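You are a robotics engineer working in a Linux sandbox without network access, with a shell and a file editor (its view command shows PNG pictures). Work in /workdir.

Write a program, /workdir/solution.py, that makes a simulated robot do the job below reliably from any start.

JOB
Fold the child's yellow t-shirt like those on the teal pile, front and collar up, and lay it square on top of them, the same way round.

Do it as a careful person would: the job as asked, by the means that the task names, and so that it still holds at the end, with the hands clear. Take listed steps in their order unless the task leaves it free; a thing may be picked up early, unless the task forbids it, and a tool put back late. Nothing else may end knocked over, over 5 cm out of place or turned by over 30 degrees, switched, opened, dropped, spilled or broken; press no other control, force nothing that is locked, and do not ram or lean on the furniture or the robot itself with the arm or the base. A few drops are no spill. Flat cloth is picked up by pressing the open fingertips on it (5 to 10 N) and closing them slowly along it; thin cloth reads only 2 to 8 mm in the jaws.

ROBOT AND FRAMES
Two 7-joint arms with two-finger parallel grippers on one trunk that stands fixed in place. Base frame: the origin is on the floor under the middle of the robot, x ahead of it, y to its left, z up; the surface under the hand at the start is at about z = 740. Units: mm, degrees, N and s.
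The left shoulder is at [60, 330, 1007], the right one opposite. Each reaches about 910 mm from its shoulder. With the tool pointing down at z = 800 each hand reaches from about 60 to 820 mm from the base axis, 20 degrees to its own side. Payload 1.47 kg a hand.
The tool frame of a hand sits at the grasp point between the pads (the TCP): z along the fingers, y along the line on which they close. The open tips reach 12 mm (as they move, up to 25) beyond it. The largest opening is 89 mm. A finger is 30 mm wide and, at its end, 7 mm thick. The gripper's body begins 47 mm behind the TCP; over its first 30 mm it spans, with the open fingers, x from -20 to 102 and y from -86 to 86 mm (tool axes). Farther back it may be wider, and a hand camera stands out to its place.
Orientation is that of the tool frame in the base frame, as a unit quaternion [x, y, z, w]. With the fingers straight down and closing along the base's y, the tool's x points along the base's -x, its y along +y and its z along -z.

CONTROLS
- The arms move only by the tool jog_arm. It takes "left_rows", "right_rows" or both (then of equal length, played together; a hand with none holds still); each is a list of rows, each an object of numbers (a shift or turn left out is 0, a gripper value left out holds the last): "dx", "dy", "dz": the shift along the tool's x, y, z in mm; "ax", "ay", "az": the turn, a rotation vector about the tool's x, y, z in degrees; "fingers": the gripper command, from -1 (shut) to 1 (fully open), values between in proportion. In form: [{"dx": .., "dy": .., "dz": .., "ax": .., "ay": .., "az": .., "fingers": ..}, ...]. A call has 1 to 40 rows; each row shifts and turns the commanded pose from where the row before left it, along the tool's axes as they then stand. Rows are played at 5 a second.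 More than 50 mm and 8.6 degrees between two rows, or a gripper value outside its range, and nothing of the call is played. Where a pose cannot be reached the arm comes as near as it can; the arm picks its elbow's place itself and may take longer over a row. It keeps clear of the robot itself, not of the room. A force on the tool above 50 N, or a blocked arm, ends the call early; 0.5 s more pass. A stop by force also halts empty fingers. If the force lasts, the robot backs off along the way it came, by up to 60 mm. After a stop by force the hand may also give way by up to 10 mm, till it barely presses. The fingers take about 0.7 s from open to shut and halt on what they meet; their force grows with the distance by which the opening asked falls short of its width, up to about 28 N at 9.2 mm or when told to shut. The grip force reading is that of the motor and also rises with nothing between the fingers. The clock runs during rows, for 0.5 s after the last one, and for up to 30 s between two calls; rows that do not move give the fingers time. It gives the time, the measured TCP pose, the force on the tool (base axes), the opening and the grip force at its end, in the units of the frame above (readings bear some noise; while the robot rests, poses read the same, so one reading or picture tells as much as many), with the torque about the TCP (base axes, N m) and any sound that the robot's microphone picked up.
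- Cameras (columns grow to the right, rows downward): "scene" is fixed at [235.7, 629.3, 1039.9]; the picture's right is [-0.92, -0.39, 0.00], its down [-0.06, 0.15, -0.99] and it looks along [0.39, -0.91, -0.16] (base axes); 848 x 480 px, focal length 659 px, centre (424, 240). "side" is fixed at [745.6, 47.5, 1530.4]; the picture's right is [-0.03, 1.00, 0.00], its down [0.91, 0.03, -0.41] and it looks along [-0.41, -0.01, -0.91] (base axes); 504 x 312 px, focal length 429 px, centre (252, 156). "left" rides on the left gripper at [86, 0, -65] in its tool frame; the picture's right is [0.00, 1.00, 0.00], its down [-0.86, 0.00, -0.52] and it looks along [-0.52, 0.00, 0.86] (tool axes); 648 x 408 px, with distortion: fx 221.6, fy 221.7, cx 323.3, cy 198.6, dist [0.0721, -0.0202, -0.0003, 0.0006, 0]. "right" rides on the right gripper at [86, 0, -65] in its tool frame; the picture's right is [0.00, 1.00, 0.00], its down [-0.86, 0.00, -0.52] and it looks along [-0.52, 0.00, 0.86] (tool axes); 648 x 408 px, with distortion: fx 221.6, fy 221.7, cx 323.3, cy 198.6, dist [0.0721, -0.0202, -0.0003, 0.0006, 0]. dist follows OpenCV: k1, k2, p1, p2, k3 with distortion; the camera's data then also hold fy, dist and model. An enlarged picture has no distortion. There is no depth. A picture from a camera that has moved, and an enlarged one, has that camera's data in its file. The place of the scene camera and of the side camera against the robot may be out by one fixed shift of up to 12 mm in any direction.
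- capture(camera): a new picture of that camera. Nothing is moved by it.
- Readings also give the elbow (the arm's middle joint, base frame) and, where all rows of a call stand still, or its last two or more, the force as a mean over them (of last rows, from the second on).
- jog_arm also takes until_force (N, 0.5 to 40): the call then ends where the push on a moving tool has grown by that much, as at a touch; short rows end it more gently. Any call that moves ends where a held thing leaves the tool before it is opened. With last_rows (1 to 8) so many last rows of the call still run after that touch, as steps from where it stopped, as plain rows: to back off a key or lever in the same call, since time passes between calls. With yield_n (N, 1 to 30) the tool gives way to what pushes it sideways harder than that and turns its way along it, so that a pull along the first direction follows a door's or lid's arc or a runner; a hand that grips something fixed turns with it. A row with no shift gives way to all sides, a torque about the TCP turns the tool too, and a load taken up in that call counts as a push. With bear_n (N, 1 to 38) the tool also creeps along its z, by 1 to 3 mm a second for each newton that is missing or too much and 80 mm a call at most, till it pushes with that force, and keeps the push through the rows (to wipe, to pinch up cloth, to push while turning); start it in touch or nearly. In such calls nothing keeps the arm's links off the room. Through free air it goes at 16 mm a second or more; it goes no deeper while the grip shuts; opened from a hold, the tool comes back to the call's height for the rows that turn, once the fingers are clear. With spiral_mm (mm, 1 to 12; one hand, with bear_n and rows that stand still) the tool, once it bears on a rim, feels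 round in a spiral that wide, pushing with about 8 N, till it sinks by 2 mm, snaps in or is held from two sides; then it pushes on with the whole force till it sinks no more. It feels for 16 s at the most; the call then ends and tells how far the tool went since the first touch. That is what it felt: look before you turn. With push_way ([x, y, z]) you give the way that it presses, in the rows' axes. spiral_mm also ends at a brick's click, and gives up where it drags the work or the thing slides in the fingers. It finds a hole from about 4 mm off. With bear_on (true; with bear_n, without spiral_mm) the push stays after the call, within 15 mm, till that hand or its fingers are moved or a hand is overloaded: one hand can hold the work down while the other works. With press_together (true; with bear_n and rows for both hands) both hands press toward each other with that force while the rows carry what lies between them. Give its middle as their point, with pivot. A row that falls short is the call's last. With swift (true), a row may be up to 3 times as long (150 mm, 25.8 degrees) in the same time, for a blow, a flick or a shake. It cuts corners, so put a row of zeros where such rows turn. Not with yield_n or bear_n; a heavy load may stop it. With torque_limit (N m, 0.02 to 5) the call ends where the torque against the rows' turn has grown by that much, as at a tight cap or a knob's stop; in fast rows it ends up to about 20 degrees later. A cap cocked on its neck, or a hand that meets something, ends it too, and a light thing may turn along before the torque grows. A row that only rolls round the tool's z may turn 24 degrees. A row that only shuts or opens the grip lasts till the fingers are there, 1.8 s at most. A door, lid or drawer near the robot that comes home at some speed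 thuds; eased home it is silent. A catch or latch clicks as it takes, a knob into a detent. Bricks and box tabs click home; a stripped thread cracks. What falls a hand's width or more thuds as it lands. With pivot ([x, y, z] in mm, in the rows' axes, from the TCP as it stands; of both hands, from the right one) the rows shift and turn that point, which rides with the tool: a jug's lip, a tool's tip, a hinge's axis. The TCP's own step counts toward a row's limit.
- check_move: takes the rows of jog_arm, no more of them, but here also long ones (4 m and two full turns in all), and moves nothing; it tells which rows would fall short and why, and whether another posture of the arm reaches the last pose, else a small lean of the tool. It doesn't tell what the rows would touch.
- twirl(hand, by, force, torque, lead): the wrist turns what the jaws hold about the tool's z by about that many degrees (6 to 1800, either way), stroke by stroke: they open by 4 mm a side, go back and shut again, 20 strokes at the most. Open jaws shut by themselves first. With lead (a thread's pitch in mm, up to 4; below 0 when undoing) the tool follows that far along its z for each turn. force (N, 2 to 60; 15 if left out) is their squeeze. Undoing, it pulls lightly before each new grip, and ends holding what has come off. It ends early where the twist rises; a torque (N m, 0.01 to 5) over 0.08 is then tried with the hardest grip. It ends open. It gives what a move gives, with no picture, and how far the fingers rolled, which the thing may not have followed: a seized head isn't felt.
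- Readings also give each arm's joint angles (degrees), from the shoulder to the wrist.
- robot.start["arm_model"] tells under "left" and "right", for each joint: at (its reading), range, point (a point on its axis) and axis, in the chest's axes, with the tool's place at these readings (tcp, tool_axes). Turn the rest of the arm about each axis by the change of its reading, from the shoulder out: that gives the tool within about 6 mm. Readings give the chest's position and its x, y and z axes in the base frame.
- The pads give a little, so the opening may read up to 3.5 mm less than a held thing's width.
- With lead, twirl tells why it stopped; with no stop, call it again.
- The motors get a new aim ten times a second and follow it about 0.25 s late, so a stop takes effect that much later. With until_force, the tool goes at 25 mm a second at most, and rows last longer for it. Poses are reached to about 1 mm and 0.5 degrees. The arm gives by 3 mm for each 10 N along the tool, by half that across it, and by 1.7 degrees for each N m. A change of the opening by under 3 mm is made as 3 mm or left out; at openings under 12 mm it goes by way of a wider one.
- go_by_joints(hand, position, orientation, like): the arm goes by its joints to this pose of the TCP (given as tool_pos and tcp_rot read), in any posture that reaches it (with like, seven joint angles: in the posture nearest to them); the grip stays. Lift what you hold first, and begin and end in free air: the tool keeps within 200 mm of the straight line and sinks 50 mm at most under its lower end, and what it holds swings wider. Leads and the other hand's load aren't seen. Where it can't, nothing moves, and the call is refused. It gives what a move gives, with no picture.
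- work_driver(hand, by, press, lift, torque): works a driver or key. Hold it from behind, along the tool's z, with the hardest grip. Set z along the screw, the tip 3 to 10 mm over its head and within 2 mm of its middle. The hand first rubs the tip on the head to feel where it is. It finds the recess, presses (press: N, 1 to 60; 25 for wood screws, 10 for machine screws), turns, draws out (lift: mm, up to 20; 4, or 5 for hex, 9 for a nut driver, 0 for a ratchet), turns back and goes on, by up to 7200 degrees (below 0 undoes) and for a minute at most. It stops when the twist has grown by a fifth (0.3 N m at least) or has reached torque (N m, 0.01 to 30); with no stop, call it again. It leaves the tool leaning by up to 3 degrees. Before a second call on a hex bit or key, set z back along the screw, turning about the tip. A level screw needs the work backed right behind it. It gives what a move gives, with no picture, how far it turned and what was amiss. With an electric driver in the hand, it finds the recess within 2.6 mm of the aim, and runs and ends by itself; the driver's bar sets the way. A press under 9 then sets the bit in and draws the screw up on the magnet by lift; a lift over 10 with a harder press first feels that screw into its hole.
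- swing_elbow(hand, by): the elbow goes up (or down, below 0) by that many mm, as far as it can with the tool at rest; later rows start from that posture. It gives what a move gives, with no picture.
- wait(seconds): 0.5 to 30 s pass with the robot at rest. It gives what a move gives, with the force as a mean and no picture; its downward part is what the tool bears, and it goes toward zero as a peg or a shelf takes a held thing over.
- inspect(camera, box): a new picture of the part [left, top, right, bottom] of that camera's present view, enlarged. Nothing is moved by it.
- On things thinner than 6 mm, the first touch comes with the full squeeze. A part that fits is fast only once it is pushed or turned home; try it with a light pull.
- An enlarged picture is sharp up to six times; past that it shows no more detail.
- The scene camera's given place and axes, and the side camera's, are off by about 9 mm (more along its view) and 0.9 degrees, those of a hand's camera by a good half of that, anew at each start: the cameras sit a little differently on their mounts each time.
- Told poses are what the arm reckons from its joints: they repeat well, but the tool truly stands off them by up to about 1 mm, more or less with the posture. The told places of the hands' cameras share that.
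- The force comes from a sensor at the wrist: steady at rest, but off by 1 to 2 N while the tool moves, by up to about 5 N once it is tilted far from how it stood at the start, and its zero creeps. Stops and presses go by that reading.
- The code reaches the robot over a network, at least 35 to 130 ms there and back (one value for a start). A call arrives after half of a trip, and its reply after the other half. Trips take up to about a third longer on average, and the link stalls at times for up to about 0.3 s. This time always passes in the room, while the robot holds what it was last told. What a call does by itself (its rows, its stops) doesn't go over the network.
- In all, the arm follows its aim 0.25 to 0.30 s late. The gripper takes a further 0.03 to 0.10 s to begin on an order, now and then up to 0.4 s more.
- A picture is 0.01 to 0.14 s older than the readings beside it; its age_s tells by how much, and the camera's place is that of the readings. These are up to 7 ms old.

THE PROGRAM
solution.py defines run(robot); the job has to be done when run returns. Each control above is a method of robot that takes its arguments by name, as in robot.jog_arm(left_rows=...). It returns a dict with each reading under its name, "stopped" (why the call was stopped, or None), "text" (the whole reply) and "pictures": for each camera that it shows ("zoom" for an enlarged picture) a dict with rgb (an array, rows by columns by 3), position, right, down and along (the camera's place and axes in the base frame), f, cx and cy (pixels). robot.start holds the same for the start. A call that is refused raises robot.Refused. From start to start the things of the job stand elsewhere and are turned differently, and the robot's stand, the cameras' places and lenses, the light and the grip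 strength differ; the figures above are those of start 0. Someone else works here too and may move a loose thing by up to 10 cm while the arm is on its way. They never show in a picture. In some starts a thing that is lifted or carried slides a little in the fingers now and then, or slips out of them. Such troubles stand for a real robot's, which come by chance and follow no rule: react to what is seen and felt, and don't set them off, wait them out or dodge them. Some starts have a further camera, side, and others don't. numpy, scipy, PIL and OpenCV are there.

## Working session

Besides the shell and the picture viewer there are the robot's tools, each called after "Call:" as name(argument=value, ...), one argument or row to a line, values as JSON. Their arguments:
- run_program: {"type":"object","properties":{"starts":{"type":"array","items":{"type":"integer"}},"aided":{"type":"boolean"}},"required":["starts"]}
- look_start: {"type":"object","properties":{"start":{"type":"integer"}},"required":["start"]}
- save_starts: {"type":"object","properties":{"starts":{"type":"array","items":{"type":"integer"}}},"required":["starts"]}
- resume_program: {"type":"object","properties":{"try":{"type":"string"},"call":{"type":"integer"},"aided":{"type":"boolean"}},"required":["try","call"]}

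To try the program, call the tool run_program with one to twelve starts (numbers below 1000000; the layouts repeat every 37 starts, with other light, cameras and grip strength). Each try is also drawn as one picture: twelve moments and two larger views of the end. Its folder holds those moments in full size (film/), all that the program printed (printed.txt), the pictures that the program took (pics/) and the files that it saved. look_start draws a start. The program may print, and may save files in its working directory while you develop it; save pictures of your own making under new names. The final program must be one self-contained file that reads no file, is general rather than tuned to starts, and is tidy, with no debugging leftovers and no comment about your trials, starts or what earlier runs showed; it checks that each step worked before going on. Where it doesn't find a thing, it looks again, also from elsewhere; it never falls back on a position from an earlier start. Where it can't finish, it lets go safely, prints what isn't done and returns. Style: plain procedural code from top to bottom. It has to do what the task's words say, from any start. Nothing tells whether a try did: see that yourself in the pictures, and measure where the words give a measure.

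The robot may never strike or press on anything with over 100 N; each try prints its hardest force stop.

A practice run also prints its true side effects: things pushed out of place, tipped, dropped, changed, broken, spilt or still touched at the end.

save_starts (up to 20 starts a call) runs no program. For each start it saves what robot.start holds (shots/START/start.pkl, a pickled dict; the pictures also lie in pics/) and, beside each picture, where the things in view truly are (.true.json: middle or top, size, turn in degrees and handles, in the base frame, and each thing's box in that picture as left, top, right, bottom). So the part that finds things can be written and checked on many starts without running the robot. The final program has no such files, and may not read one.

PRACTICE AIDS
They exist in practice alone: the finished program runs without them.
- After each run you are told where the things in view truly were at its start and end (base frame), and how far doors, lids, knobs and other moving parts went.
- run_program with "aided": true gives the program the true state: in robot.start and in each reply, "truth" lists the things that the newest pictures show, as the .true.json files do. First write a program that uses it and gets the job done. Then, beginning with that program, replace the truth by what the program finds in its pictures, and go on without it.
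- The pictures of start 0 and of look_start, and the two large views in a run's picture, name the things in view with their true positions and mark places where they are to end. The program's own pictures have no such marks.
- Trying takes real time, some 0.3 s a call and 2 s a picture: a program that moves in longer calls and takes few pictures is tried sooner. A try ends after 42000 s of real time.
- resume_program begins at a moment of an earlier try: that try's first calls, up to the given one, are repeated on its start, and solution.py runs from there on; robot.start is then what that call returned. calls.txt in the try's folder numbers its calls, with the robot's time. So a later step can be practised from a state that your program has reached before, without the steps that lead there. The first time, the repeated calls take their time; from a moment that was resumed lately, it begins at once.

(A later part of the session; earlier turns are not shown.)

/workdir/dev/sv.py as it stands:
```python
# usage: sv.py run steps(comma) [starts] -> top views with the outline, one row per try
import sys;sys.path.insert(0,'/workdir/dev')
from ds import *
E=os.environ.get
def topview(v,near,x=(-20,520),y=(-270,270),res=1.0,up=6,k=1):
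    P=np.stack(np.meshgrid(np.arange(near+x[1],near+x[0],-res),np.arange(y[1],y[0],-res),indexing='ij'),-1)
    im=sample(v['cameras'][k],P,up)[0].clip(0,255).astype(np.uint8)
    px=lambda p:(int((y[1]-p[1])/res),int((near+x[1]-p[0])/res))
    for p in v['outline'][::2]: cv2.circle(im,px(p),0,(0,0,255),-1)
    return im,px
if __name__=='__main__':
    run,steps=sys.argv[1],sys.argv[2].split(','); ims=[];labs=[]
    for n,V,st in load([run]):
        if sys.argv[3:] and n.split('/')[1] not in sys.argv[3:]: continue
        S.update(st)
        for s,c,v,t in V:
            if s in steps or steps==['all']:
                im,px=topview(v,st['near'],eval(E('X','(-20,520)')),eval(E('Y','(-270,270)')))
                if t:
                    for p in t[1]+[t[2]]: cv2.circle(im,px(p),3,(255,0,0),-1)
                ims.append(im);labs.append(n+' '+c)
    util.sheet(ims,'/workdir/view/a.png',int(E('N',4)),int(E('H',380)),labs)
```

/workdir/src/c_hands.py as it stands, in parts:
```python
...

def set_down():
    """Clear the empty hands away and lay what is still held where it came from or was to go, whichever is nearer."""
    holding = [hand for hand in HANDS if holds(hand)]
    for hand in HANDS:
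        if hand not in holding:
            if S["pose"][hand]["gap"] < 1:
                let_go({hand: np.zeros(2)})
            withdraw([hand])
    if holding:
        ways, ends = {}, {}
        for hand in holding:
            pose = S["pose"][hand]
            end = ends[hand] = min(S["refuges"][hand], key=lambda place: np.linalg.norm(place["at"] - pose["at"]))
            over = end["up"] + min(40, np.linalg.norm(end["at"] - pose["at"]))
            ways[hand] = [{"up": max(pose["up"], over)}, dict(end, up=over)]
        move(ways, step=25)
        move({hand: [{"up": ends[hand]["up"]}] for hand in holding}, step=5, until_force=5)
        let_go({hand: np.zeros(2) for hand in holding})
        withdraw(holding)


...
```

```bash
cd /workdir && python dev/tline.py 019 | sed -E 's/(p[0-9]+x[0-9]+L )(p[0-9]+x[0-9]+L )+/\1.. /g; s/set_down //g'; rm -f view/*.png; python dev/f6.py 019 13 25 30 16 19 15 20 17 21 14 23 18
```

```text
13: - SPR hem(296) LIFT hem(428) r0.33 sideLR sideLR s430x175 s229x189 p227x183 <AGAIN: forced.> - SPR SLIP <flatten: the cloth slipped from the fingers.> - SPR - SPR hem(386 turned) FRONT SPR hem(369 turned) ROCK hem(268) LIFT hem(425) FRONT SPR CH SLIP <flatten: the cloth slipped from the fingers.> - SPR - SPR - SPR - SPR hem(373 turned) FRONT SPR <flatten: the cloth slipped from the fingers.> - SPR CH hem(378) FRONT SPR CH <OVER> t=904.6
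14: - SPR hem(299) LIFT hem(430) r0.05 sideLR sideLR s430x181 <AGAIN: forced.> - SPR SLIP <flatten: the cloth slipped from the fingers.> - SPR - SPR hem(420 turned) FRONT SPR hem(303) LIFT hem(419) r0.63 sideLR sideLR s424x177 s226x179 p220x173 p221x173 DRAW p213x177L .. <The shirt lies folded on the pile.> t=637.8
15: - SPR CH hem(305) LIFT hem(427) r0.21 sideLR sideLR s434x179 s231x185 p224x183 <AGAIN: forced.> - SPR - SPR - SPR hem(357 turned) ROCK <flatten: the shirt is not in view.> <flatten: the shirt is not in view.> <flatten: the shirt is not in view.> <flatten: the shirt is not in view.> <flatten: the shirt is not in view.> <flatten: the shirt is not in view.> <flatten: the shirt is not in view.> <flatten: the shirt is not in view.> <flatten: the shirt is not in view.> <flatten: the shirt is not in view.> <AGAIN: flatten did not succeed.> <flatten: the shirt is not in view.> <flatten: the shirt is not in view.> <flatten: the shirt is not in view.> <flatten: the shirt is not in view.> <flatten: the shirt is not in view.> <flatten: the shirt is not in view.> <flatten: the shirt is not in view.> <flatten: the shirt is not in view.> <flatten: the shirt is not in view.> <flatten: the shirt is not in view.> <flatten: the shirt is not in view.> <flatten: the shirt is not in view.> <flatten: the shirt is not in view.> <flatten: the shirt is not in view.> <AGAIN: flatten did not succeed.> <flatten: the shirt is not in view.> <flatten: the shirt is not in view.> <flatten: the shirt is not in view.> <flatten: the shirt is not in view.> <flatten: the shirt is not in view.> <flatten: the shirt is not in view.> <flatten: the shirt is not in view.> <flatten: the shirt is not in view.> <flatten: the shirt is not in view.> <flatten: the shirt is not in view.> <flatten: the shirt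 is not in view.> <OVER> t=901.1
16: - SPR CH hem(306) LIFT hem(428) r0.52 sideLR <INJECT fold_side 1 3 [right]> <fold_side: injected slip.> sideR sideLR sideL s445x184 <fold_in_half: the edge is not where it was seen.> s444x184 <fold_in_half: the edge is not where it was seen.> s443x184 <fold_in_half: the edge is not where it was seen.> s442x184 <fold_in_half: the edge is not where it was seen.> <AGAIN: fold_in_half did not succeed.> - SPR - SPR hem(327) FRONT SPR <flatten: the edge is not where it was seen.> hem(327) FRONT SPR <flatten: the edge is not where it was seen.> hem(327) FRONT fetch - SPR hem(392 turned) SPR hem(345 turned) FRONT SPR - SPR hem(306 turned) SPR <flatten: the edge is not where it was seen.> hem(307 turned) SPR <flatten: the edge is not where it was seen.> hem(305 turned) fetch - SPR hem(320 turned) FRONT SPR <AGAIN: flatten did not succeed.> hem(293) LIFT <flatten: the edge is not where it was seen.> hem(292) LIFT <flatten: the edge is not where it was seen.> hem(292) fetch <flatten: the edge is out of reach.> hem(292) LIFT <flatten: the edge is not where it was seen.> hem(292) fetch <flatten: the edge is out of reach.> hem(291) LIFT <flatten: the edge is not where it was seen.> hem(292) fetch <flatten: the edge is out of reach.> hem(292) LIFT <flatten: the edge is not where it was seen.> hem(292) fetch <flatten: the edge is out of reach.> hem(292) LIFT <OVER> t=904.6
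17: - SPR <INJECT hang_by 2 1 [left, right]> <flatten: injected slip.> - SPR CH hem(302) LIFT hem(427) r0.26 sideLR sideLR s426x177 s222x181 p224x181 p223x181 DRAW p210x183L .. <The shirt lies folded on the pile.> t=451.7
18: - SPR CH hem(311) LIFT hem(435) r0.41 sideLR sideLR s434x177 <INJECT fold_in_half 1 3 [right]> <fold_in_half: injected slip.> s415x177 <fold_in_half: the edge is not where it was seen.> s414x177 <fold_in_half: the edge is not where it was seen.> s414x176 <fold_in_half: the edge is not where it was seen.> <AGAIN: fold_in_half did not succeed.> - SPR - SPR hem(405) ROCK - SPR hem(397 turned) FRONT SPR hem(428 turned) FRONT SPR CH hem(378) FRONT SPR hem(354) FRONT SPR hem(349) FRONT SPR CH hem(326) LIFT hem(429) r0.26 <OVER> t=902.7
19: - SPR hem(293) LIFT hem(424) r0.47 sideLR sideLR s428x177 s234x188 p232x191 <AGAIN: forced.> - SPR miss miss <flatten: the fingers closed on nothing.> - SPR hem(342 turned) ROCK - SPR hem(351 turned) ROCK - SPR - SPR - SPR hem(348 turned) FRONT SPR - SPR hem(360 turned) FRONT SPR <flatten: the cloth slipped from the fingers.> - SPR - SPR - SPR <AGAIN: flatten did not succeed.> hem(345) LIFT hem(408) r0.65 sideLR <OVER> t=902.1
20: - SPR hem(302) LIFT hem(434) r0.10 sideLR sideLR s436x181 s230x191 p226x191 p226x192 DRAW <INJECT draw_onto_pile 1 3 [left]> <lay_on_pile: injected slip.> p214x184L DRAW p216x197L .. <The shirt lies folded on the pile.> t=425.1
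21: - SPR hem(299) LIFT hem(417) r0.63 sideLR sideLR s425x185 s241x193 p232x189 <AGAIN: forced.> hem(205 turned) SPR <flatten: the edge is not where it was seen.> - SPR SLIP <flatten: the cloth slipped from the fingers.> hem(191 turned) fetch - SPR - SPR hem(338 turned) FRONT SPR hem(388 turned) SPR <flatten: the edge is not where it was seen.> hem(390 turned) SPR <flatten: the edge is not where it was seen.> - fetch - SPR hem(292) LIFT hem(387) FRONT SPR CH hem(328) LIFT hem(431) r0.16 sideLR sideLR s435x177 s228x179 p228x173 p226x173 DRAW p212x182L DRAW <OVER> t=901.0
23: - SPR <INJECT spread 1 3 [right]> <flatten: injected slip.> - SPR - SPR hem(374 turned) FRONT SPR hem(423 turned) FRONT SPR hem(332) LIFT <INJECT unfold_collar 1 2 [left]> <flatten: injected slip.> hem(376 turned) SPR hem(355 turned) FRONT SPR SLIP hem(414 turned) FRONT SPR - SPR hem(311 turned) FRONT SPR hem(387 turned) FRONT SPR hem(322) LIFT hem(423) r0.54 sideLR sideLR s428x181 s227x190 p228x189 p228x189 DRAW p214x202L .. <The shirt lies folded on the pile.> t=824.0
25: - SPR hem(299) LIFT hem(428) r0.78 sideLR sideLR s431x177 s226x183 p221x182 <AGAIN: forced.> - SPR - SPR hem(391 turned) SPR hem(356 turned) ROCK - SPR - SPR miss miss <flatten: the fingers closed on nothing.> - SPR hem(309) LIFT hem(428) FRONT SPR hem(406) FRONT SPR CH hem(313) LIFT hem(432) r0.05 sideLR sideLR s435x175 miss s226x189 p221x189 p220x188 DRAW <OVER> t=903.5
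30: - SPR hem(294) LIFT hem(429) r0.26 sideLR sideLR s431x177 <AGAIN: forced.> - SPR - SPR miss hem(348 turned) FRONT SPR hem(299) LIFT hem(426) r0.08 sideLR sideLR s431x175 s240x175 p237x181 p237x182 DRAW p225x203L .. <The shirt lies folded on the pile.> t=594.2
13 W 169 ang 1.3 shoulder 86 -85 chest 85 -85 mid 84 -85 hem 85 -82
25 W 177 ang 0.0 shoulder 86 -91 chest 90 -87 mid 90 -89 hem 86 -81
30 W 173 ang -0.3 shoulder 87 -88 chest 87 -88 mid 86 -87 hem 89 -80
16 W 184 ang 9.9 shoulder 115 -76 chest 107 -107 mid 91 -84 hem 63 -94
19 W 176 ang 1.1 shoulder 91 -92 chest 92 -91 mid 88 -87 hem 73 -72
15 W 181 ang -2.3 shoulder 91 -90 chest 91 -91 mid 90 -90 hem 73 -82
20 W 179 ang -1.6 shoulder 88 -84 chest 89 -89 mid 91 -91 hem 84 -85
17 W 177 ang -2.7 shoulder 91 -88 chest 89 -89 mid 86 -87 hem 77 -62
21 W 185 ang 0.7 shoulder 94 -83 chest 93 -92 mid 92 -94 hem 86 -81
14 W 175 ang -2.0 shoulder 88 -90 chest 89 -88 mid 88 -88 hem 86 -83
23 W 179 ang -3.3 shoulder 91 -85 chest 89 -89 mid 86 -92 hem 98 -78
18 W 175 ang 0.8 shoulder 88 -87 chest 88 -89 mid 87 -86 hem 75 -80
```

View /workdir/view/a.png

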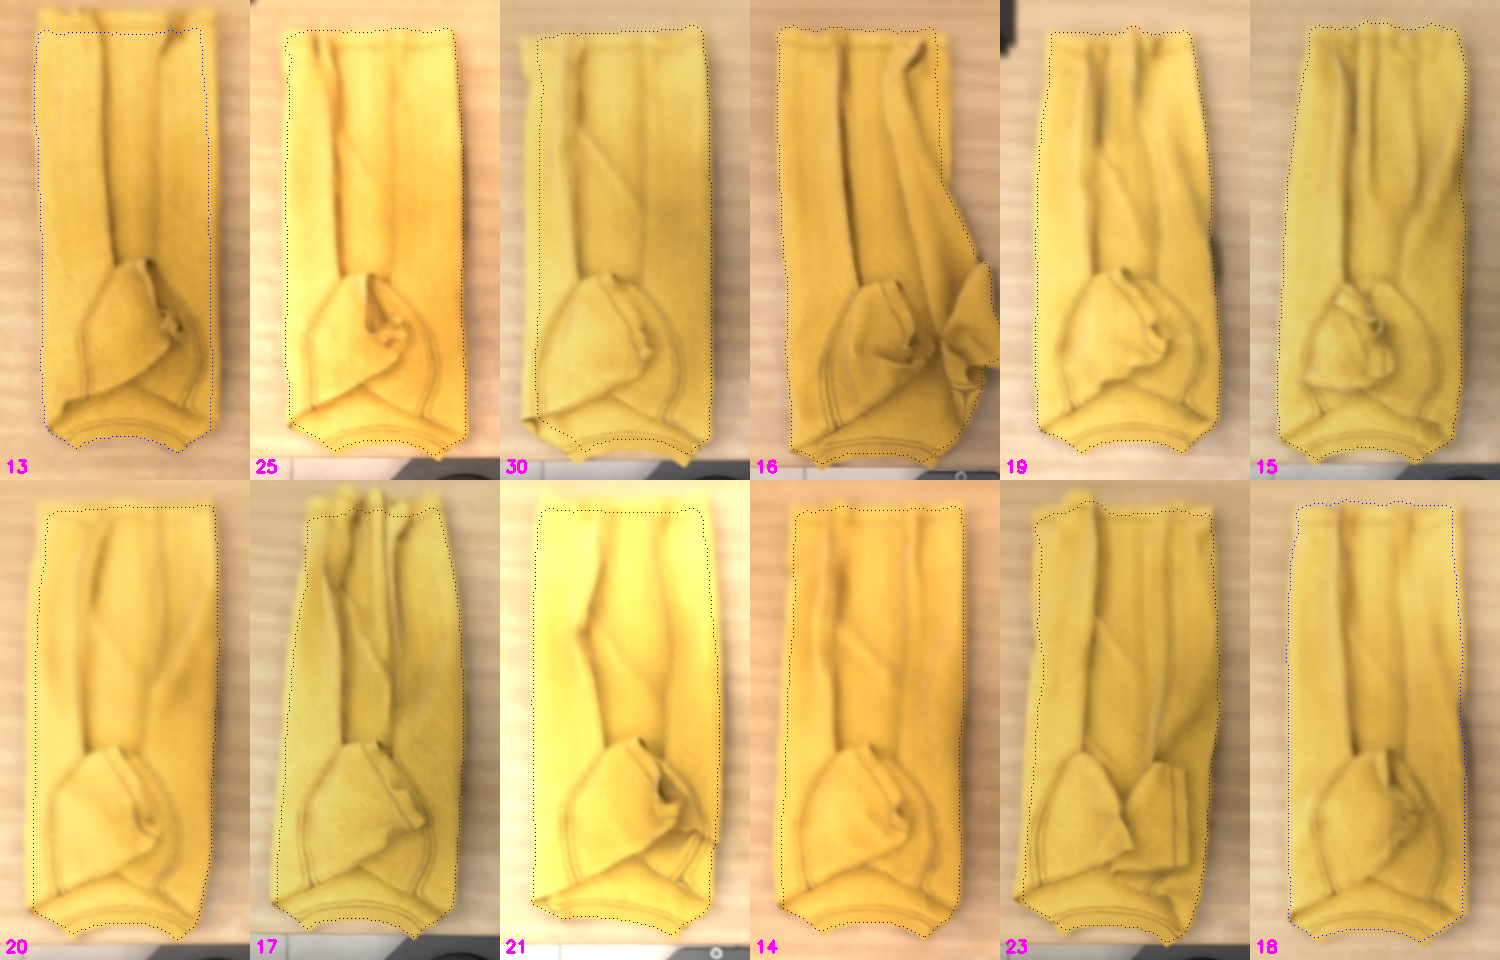

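```bash
cd /workdir; grep -n -B3 -A2 "force on the tool\|above 50\|over 50\|blocked (" runs/019_start*/log.txt | grep -v "capture\|TRUE" | cut -c1-340 | head -30; rm -f view/*.png; SKIP=3 N=8 H=174 python dev/rv.py 019 13 15 18 19 25
```

```text
runs/019_start13/log.txt-10-#8 t=7.8 jog_arm ['gauge', 'prepare'] L [329.8, 108.6, 782.1] w88.7 F[0.0, 0.1, 0.0] q42,-3 
runs/019_start13/log.txt-12-#10 t=9.2 jog_arm ['gauge', 'prepare'] L [329.6, 108.6, 778.3] w30.0 F[0.0, 0.1, 0.3] q42,-3 
runs/019_start13/log.txt:13:#11 t=11.1 jog_arm ['gauge', 'prepare'] L [329.5, 108.6, 764.8] w30.0 F[-0.1, 0.1, 1.1] q42,-2 stopped in row 7 (left hand): the force on the tool changed by as much as was asked; the commanded pose now lies on the row's line, as far along as the tool got
runs/019_start13/log.txt-14-#12 t=13.9 jog_arm ['withdraw', 'gauge'] L [343.8, 150.6, 1154.8] w88.7 F[0.2, -0.1, -0.1] q41,-6 
runs/019_start13/log.txt-15-gauge left True True [[-1.4 0.029 -4.2], [0.004 -0.000 -0.004]] 740.8
--
runs/019_start13/log.txt-22-#17 t=19.1 jog_arm ['gauge', 'prepare'] R [329.7, -312.1, 778.9] w30.0 F[-0.2, -0.2, 0.0] q32,-34 
runs/019_start13/log.txt:23:#18 t=21.0 jog_arm ['gauge', 'prepare'] R [329.7, -312.3, 764.9] w30.0 F[0.0, -0.2, 1.2] q34,-35 stopped in row 6 (right hand): the force on the tool changed by as much as was asked; the commanded pose now lies on the row's line, as far along as the tool got
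runs/019_start13/log.txt-24-#19 t=24.0 jog_arm ['withdraw', 'gauge'] R [345.8, -150.1, 1155.8] w88.7 F[0.1, 0.0, 0.0] q45,-9 
runs/019_start13/log.txt-25-gauge right True True [[5.1 4.9 4.8], [0.006 -0.000 -0.006]] 741.0
--
runs/019_start13/log.txt-55-#30 t=40.6 jog_arm ['pinch', 'hang_by'] L [410.1, -7.8, 781.0] w29.6 F[0.0, -0.4, -0.1] q14,30 R [523.4, -199.1, 780.9] w29.6 F[0.5, 0.0, 0.1] q12,4 
runs/019_start13/log.txt-56-#31 t=57.2 jog_arm ['pinch', 'hang_by'] L [411.3, -8.7, 767.7] w2.5 F[0.7, -1.8, 6.2] q15,29 R [525.5, -197.3, 767.0] w2.5 F[-0.8, 0.2, 7.3] q12,4 
runs/019_start13/log.txt-57-#32 t=60.2 jog_arm ['hang_by', 'spread'] L [409.9, 108.0, 1201.6] w2.5 F[0.2, -0.2, -0.4] q3,26 R [410.3, -112.4, 1202.5] w2.5 F[-0.3, 0.0, -0.1] q18,13 
runs/019_start13/log.txt:58:#33 t=66.7 jog_arm ['hang_by', 'spread'] L [410.3, 244.3, 1205.2] w2.5 F[-0.2, -2.4, -0.1] q-2,12 R [410.7, -245.6, 1205.2] w2.5 F[0.0, 2.2, -0.4] q11,2 stopped in row 16 (right hand): the force on the tool changed by as much as was asked; the commanded pose now lies on the row's line, as far along as the tool 
runs/019_start13/log.txt-59-#34 t=68.2 jog_arm ['faces_robot', 'spread'] L [410.6, 248.1, 1209.7] w2.5 F[-0.9, -1.4, -0.8] q-4,-2 R [411.1, -249.1, 1209.6] w2.5 F[-0.1, 1.5, 0.0] q9,-12 
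--
runs/019_start13/log.txt-224-#136 t=274.6 jog_arm ['pinch', 'hang_by'] L [697.4, 73.1, 781.6] w36.5 F[-0.3, -0.6, 0.4] q22,-0 R [520.7, -81.4, 782.0] w35.9 F[-0.1, -0.5, 0.3] q29,-1 
runs/019_start13/log.txt-225-#137 t=284.4 jog_arm ['pinch', 'hang_by'] L [698.3, 70.3, 770.8] w4.0 F[-2.0, -2.3, 6.7] q22,0 R [522.8, -77.9, 773.2] w7.2 F[2.9, 1.4, 6.6] q29,-1 
runs/019_start13/log.txt-226-#138 t=287.8 jog_arm ['hang_by', 'spread'] L [408.2, 113.5, 1199.7] w3.6 F[-0.1, -0.9, -0.4] q32,0 R [412.5, -112.6, 1201.1] w3.2 F[-0.3, 0.1, -0.3] q29,3 
runs/019_start13/log.txt:227:#139 t=289.2 jog_arm ['hang_by', 'spread'] L [409.0, 123.0, 1199.5] w3.6 F[-0.4, -2.8, -0.1] q31,-0 R [412.7, -121.0, 1201.9] w3.2 F[-0.1, 2.1, -0.4] q28,2 stopped in row 2 (right hand): the force on the tool changed by as much as was asked; the commanded pose now lies on the row's line, as far along as the to
runs/019_start13/log.txt-228-#140 t=294.3 jog_arm ['spread', 'flatten'] L [249.3, 118.6, 773.4] w3.6 F[0.0, -1.6, 0.8] q37,12 R [251.2, -118.6, 773.8] w3.2 F[1.2, 1.3, 4.4] q35,15 
runs/019_start13/log.txt-229-#141 t=296.5 jog_arm ['let_go', 'spread'] L [249.1, 135.0, 813.6] w34.0 F[-0.2, -0.5, -0.3] q40,7 R [250.4, -135.0, 811.3] w34.0 F[0.2, -0.4, -0.1] q36,12 
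--
runs/019_start13/log.txt-247-#151 t=315.2 jog_arm ['pinch', 'hang_by'] L [228.7, 150.2, 781.1] w29.6 F[-0.3, -0.5, 0.6] q36,15 R [501.1, -96.4, 781.4] w30.0 F[0.2, -0.3, -0.3] q20,8 
runs/019_start13/log.txt-248-#152 t=325.3 jog_arm ['pinch', 'hang_by'] L [230.6, 148.3, 768.3] w6.8 F[1.1, -1.4, 7.3] q35,15 R [500.7, -94.8, 766.8] w2.5 F[-1.7, 0.8, 6.7] q21,8 
runs/019_start13/log.txt-249-#153 t=328.3 jog_arm ['hang_by', 'spread'] L [408.7, 179.0, 1202.4] w3.6 F[-0.4, -1.4, 0.1] q34,-8 R [409.3, -184.3, 1200.4] w2.5 F[-0.2, 0.4, -0.1] q14,7 
runs/019_start13/log.txt:250:#154 t=329.8 jog_arm ['hang_by', 'spread'] L [409.8, 191.7, 1202.9] w3.6 F[-0.3, -3.1, 0.2] q33,-9 R [410.0, -195.2, 1201.4] w2.5 F[-0.2, 2.3, 0.0] q14,6 stopped in row 3 (left hand): the force on the tool changed by as much as was asked; the commanded pose now lies on the row's line, as far along as the tool 
runs/019_start13/log.txt-251-#155 t=334.9 jog_arm ['spread', 'flatten'] L [252.0, 190.4, 772.2] w3.6 F[0.6, -2.0, 3.4] q37,-2 R [248.1, -188.7, 773.3] w2.5 F[0.5, 1.4, 0.3] q26,16 
runs/019_start13/log.txt-252-#156 t=337.1 jog_arm ['let_go', 'spread'] L [251.2, 206.9, 811.1] w33.6 F[-0.3, -0.6, 0.2] q35,-2 R [247.5, -205.1, 813.1] w33.6 F[-0.2, -0.1, 0.5] q24,13 
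```

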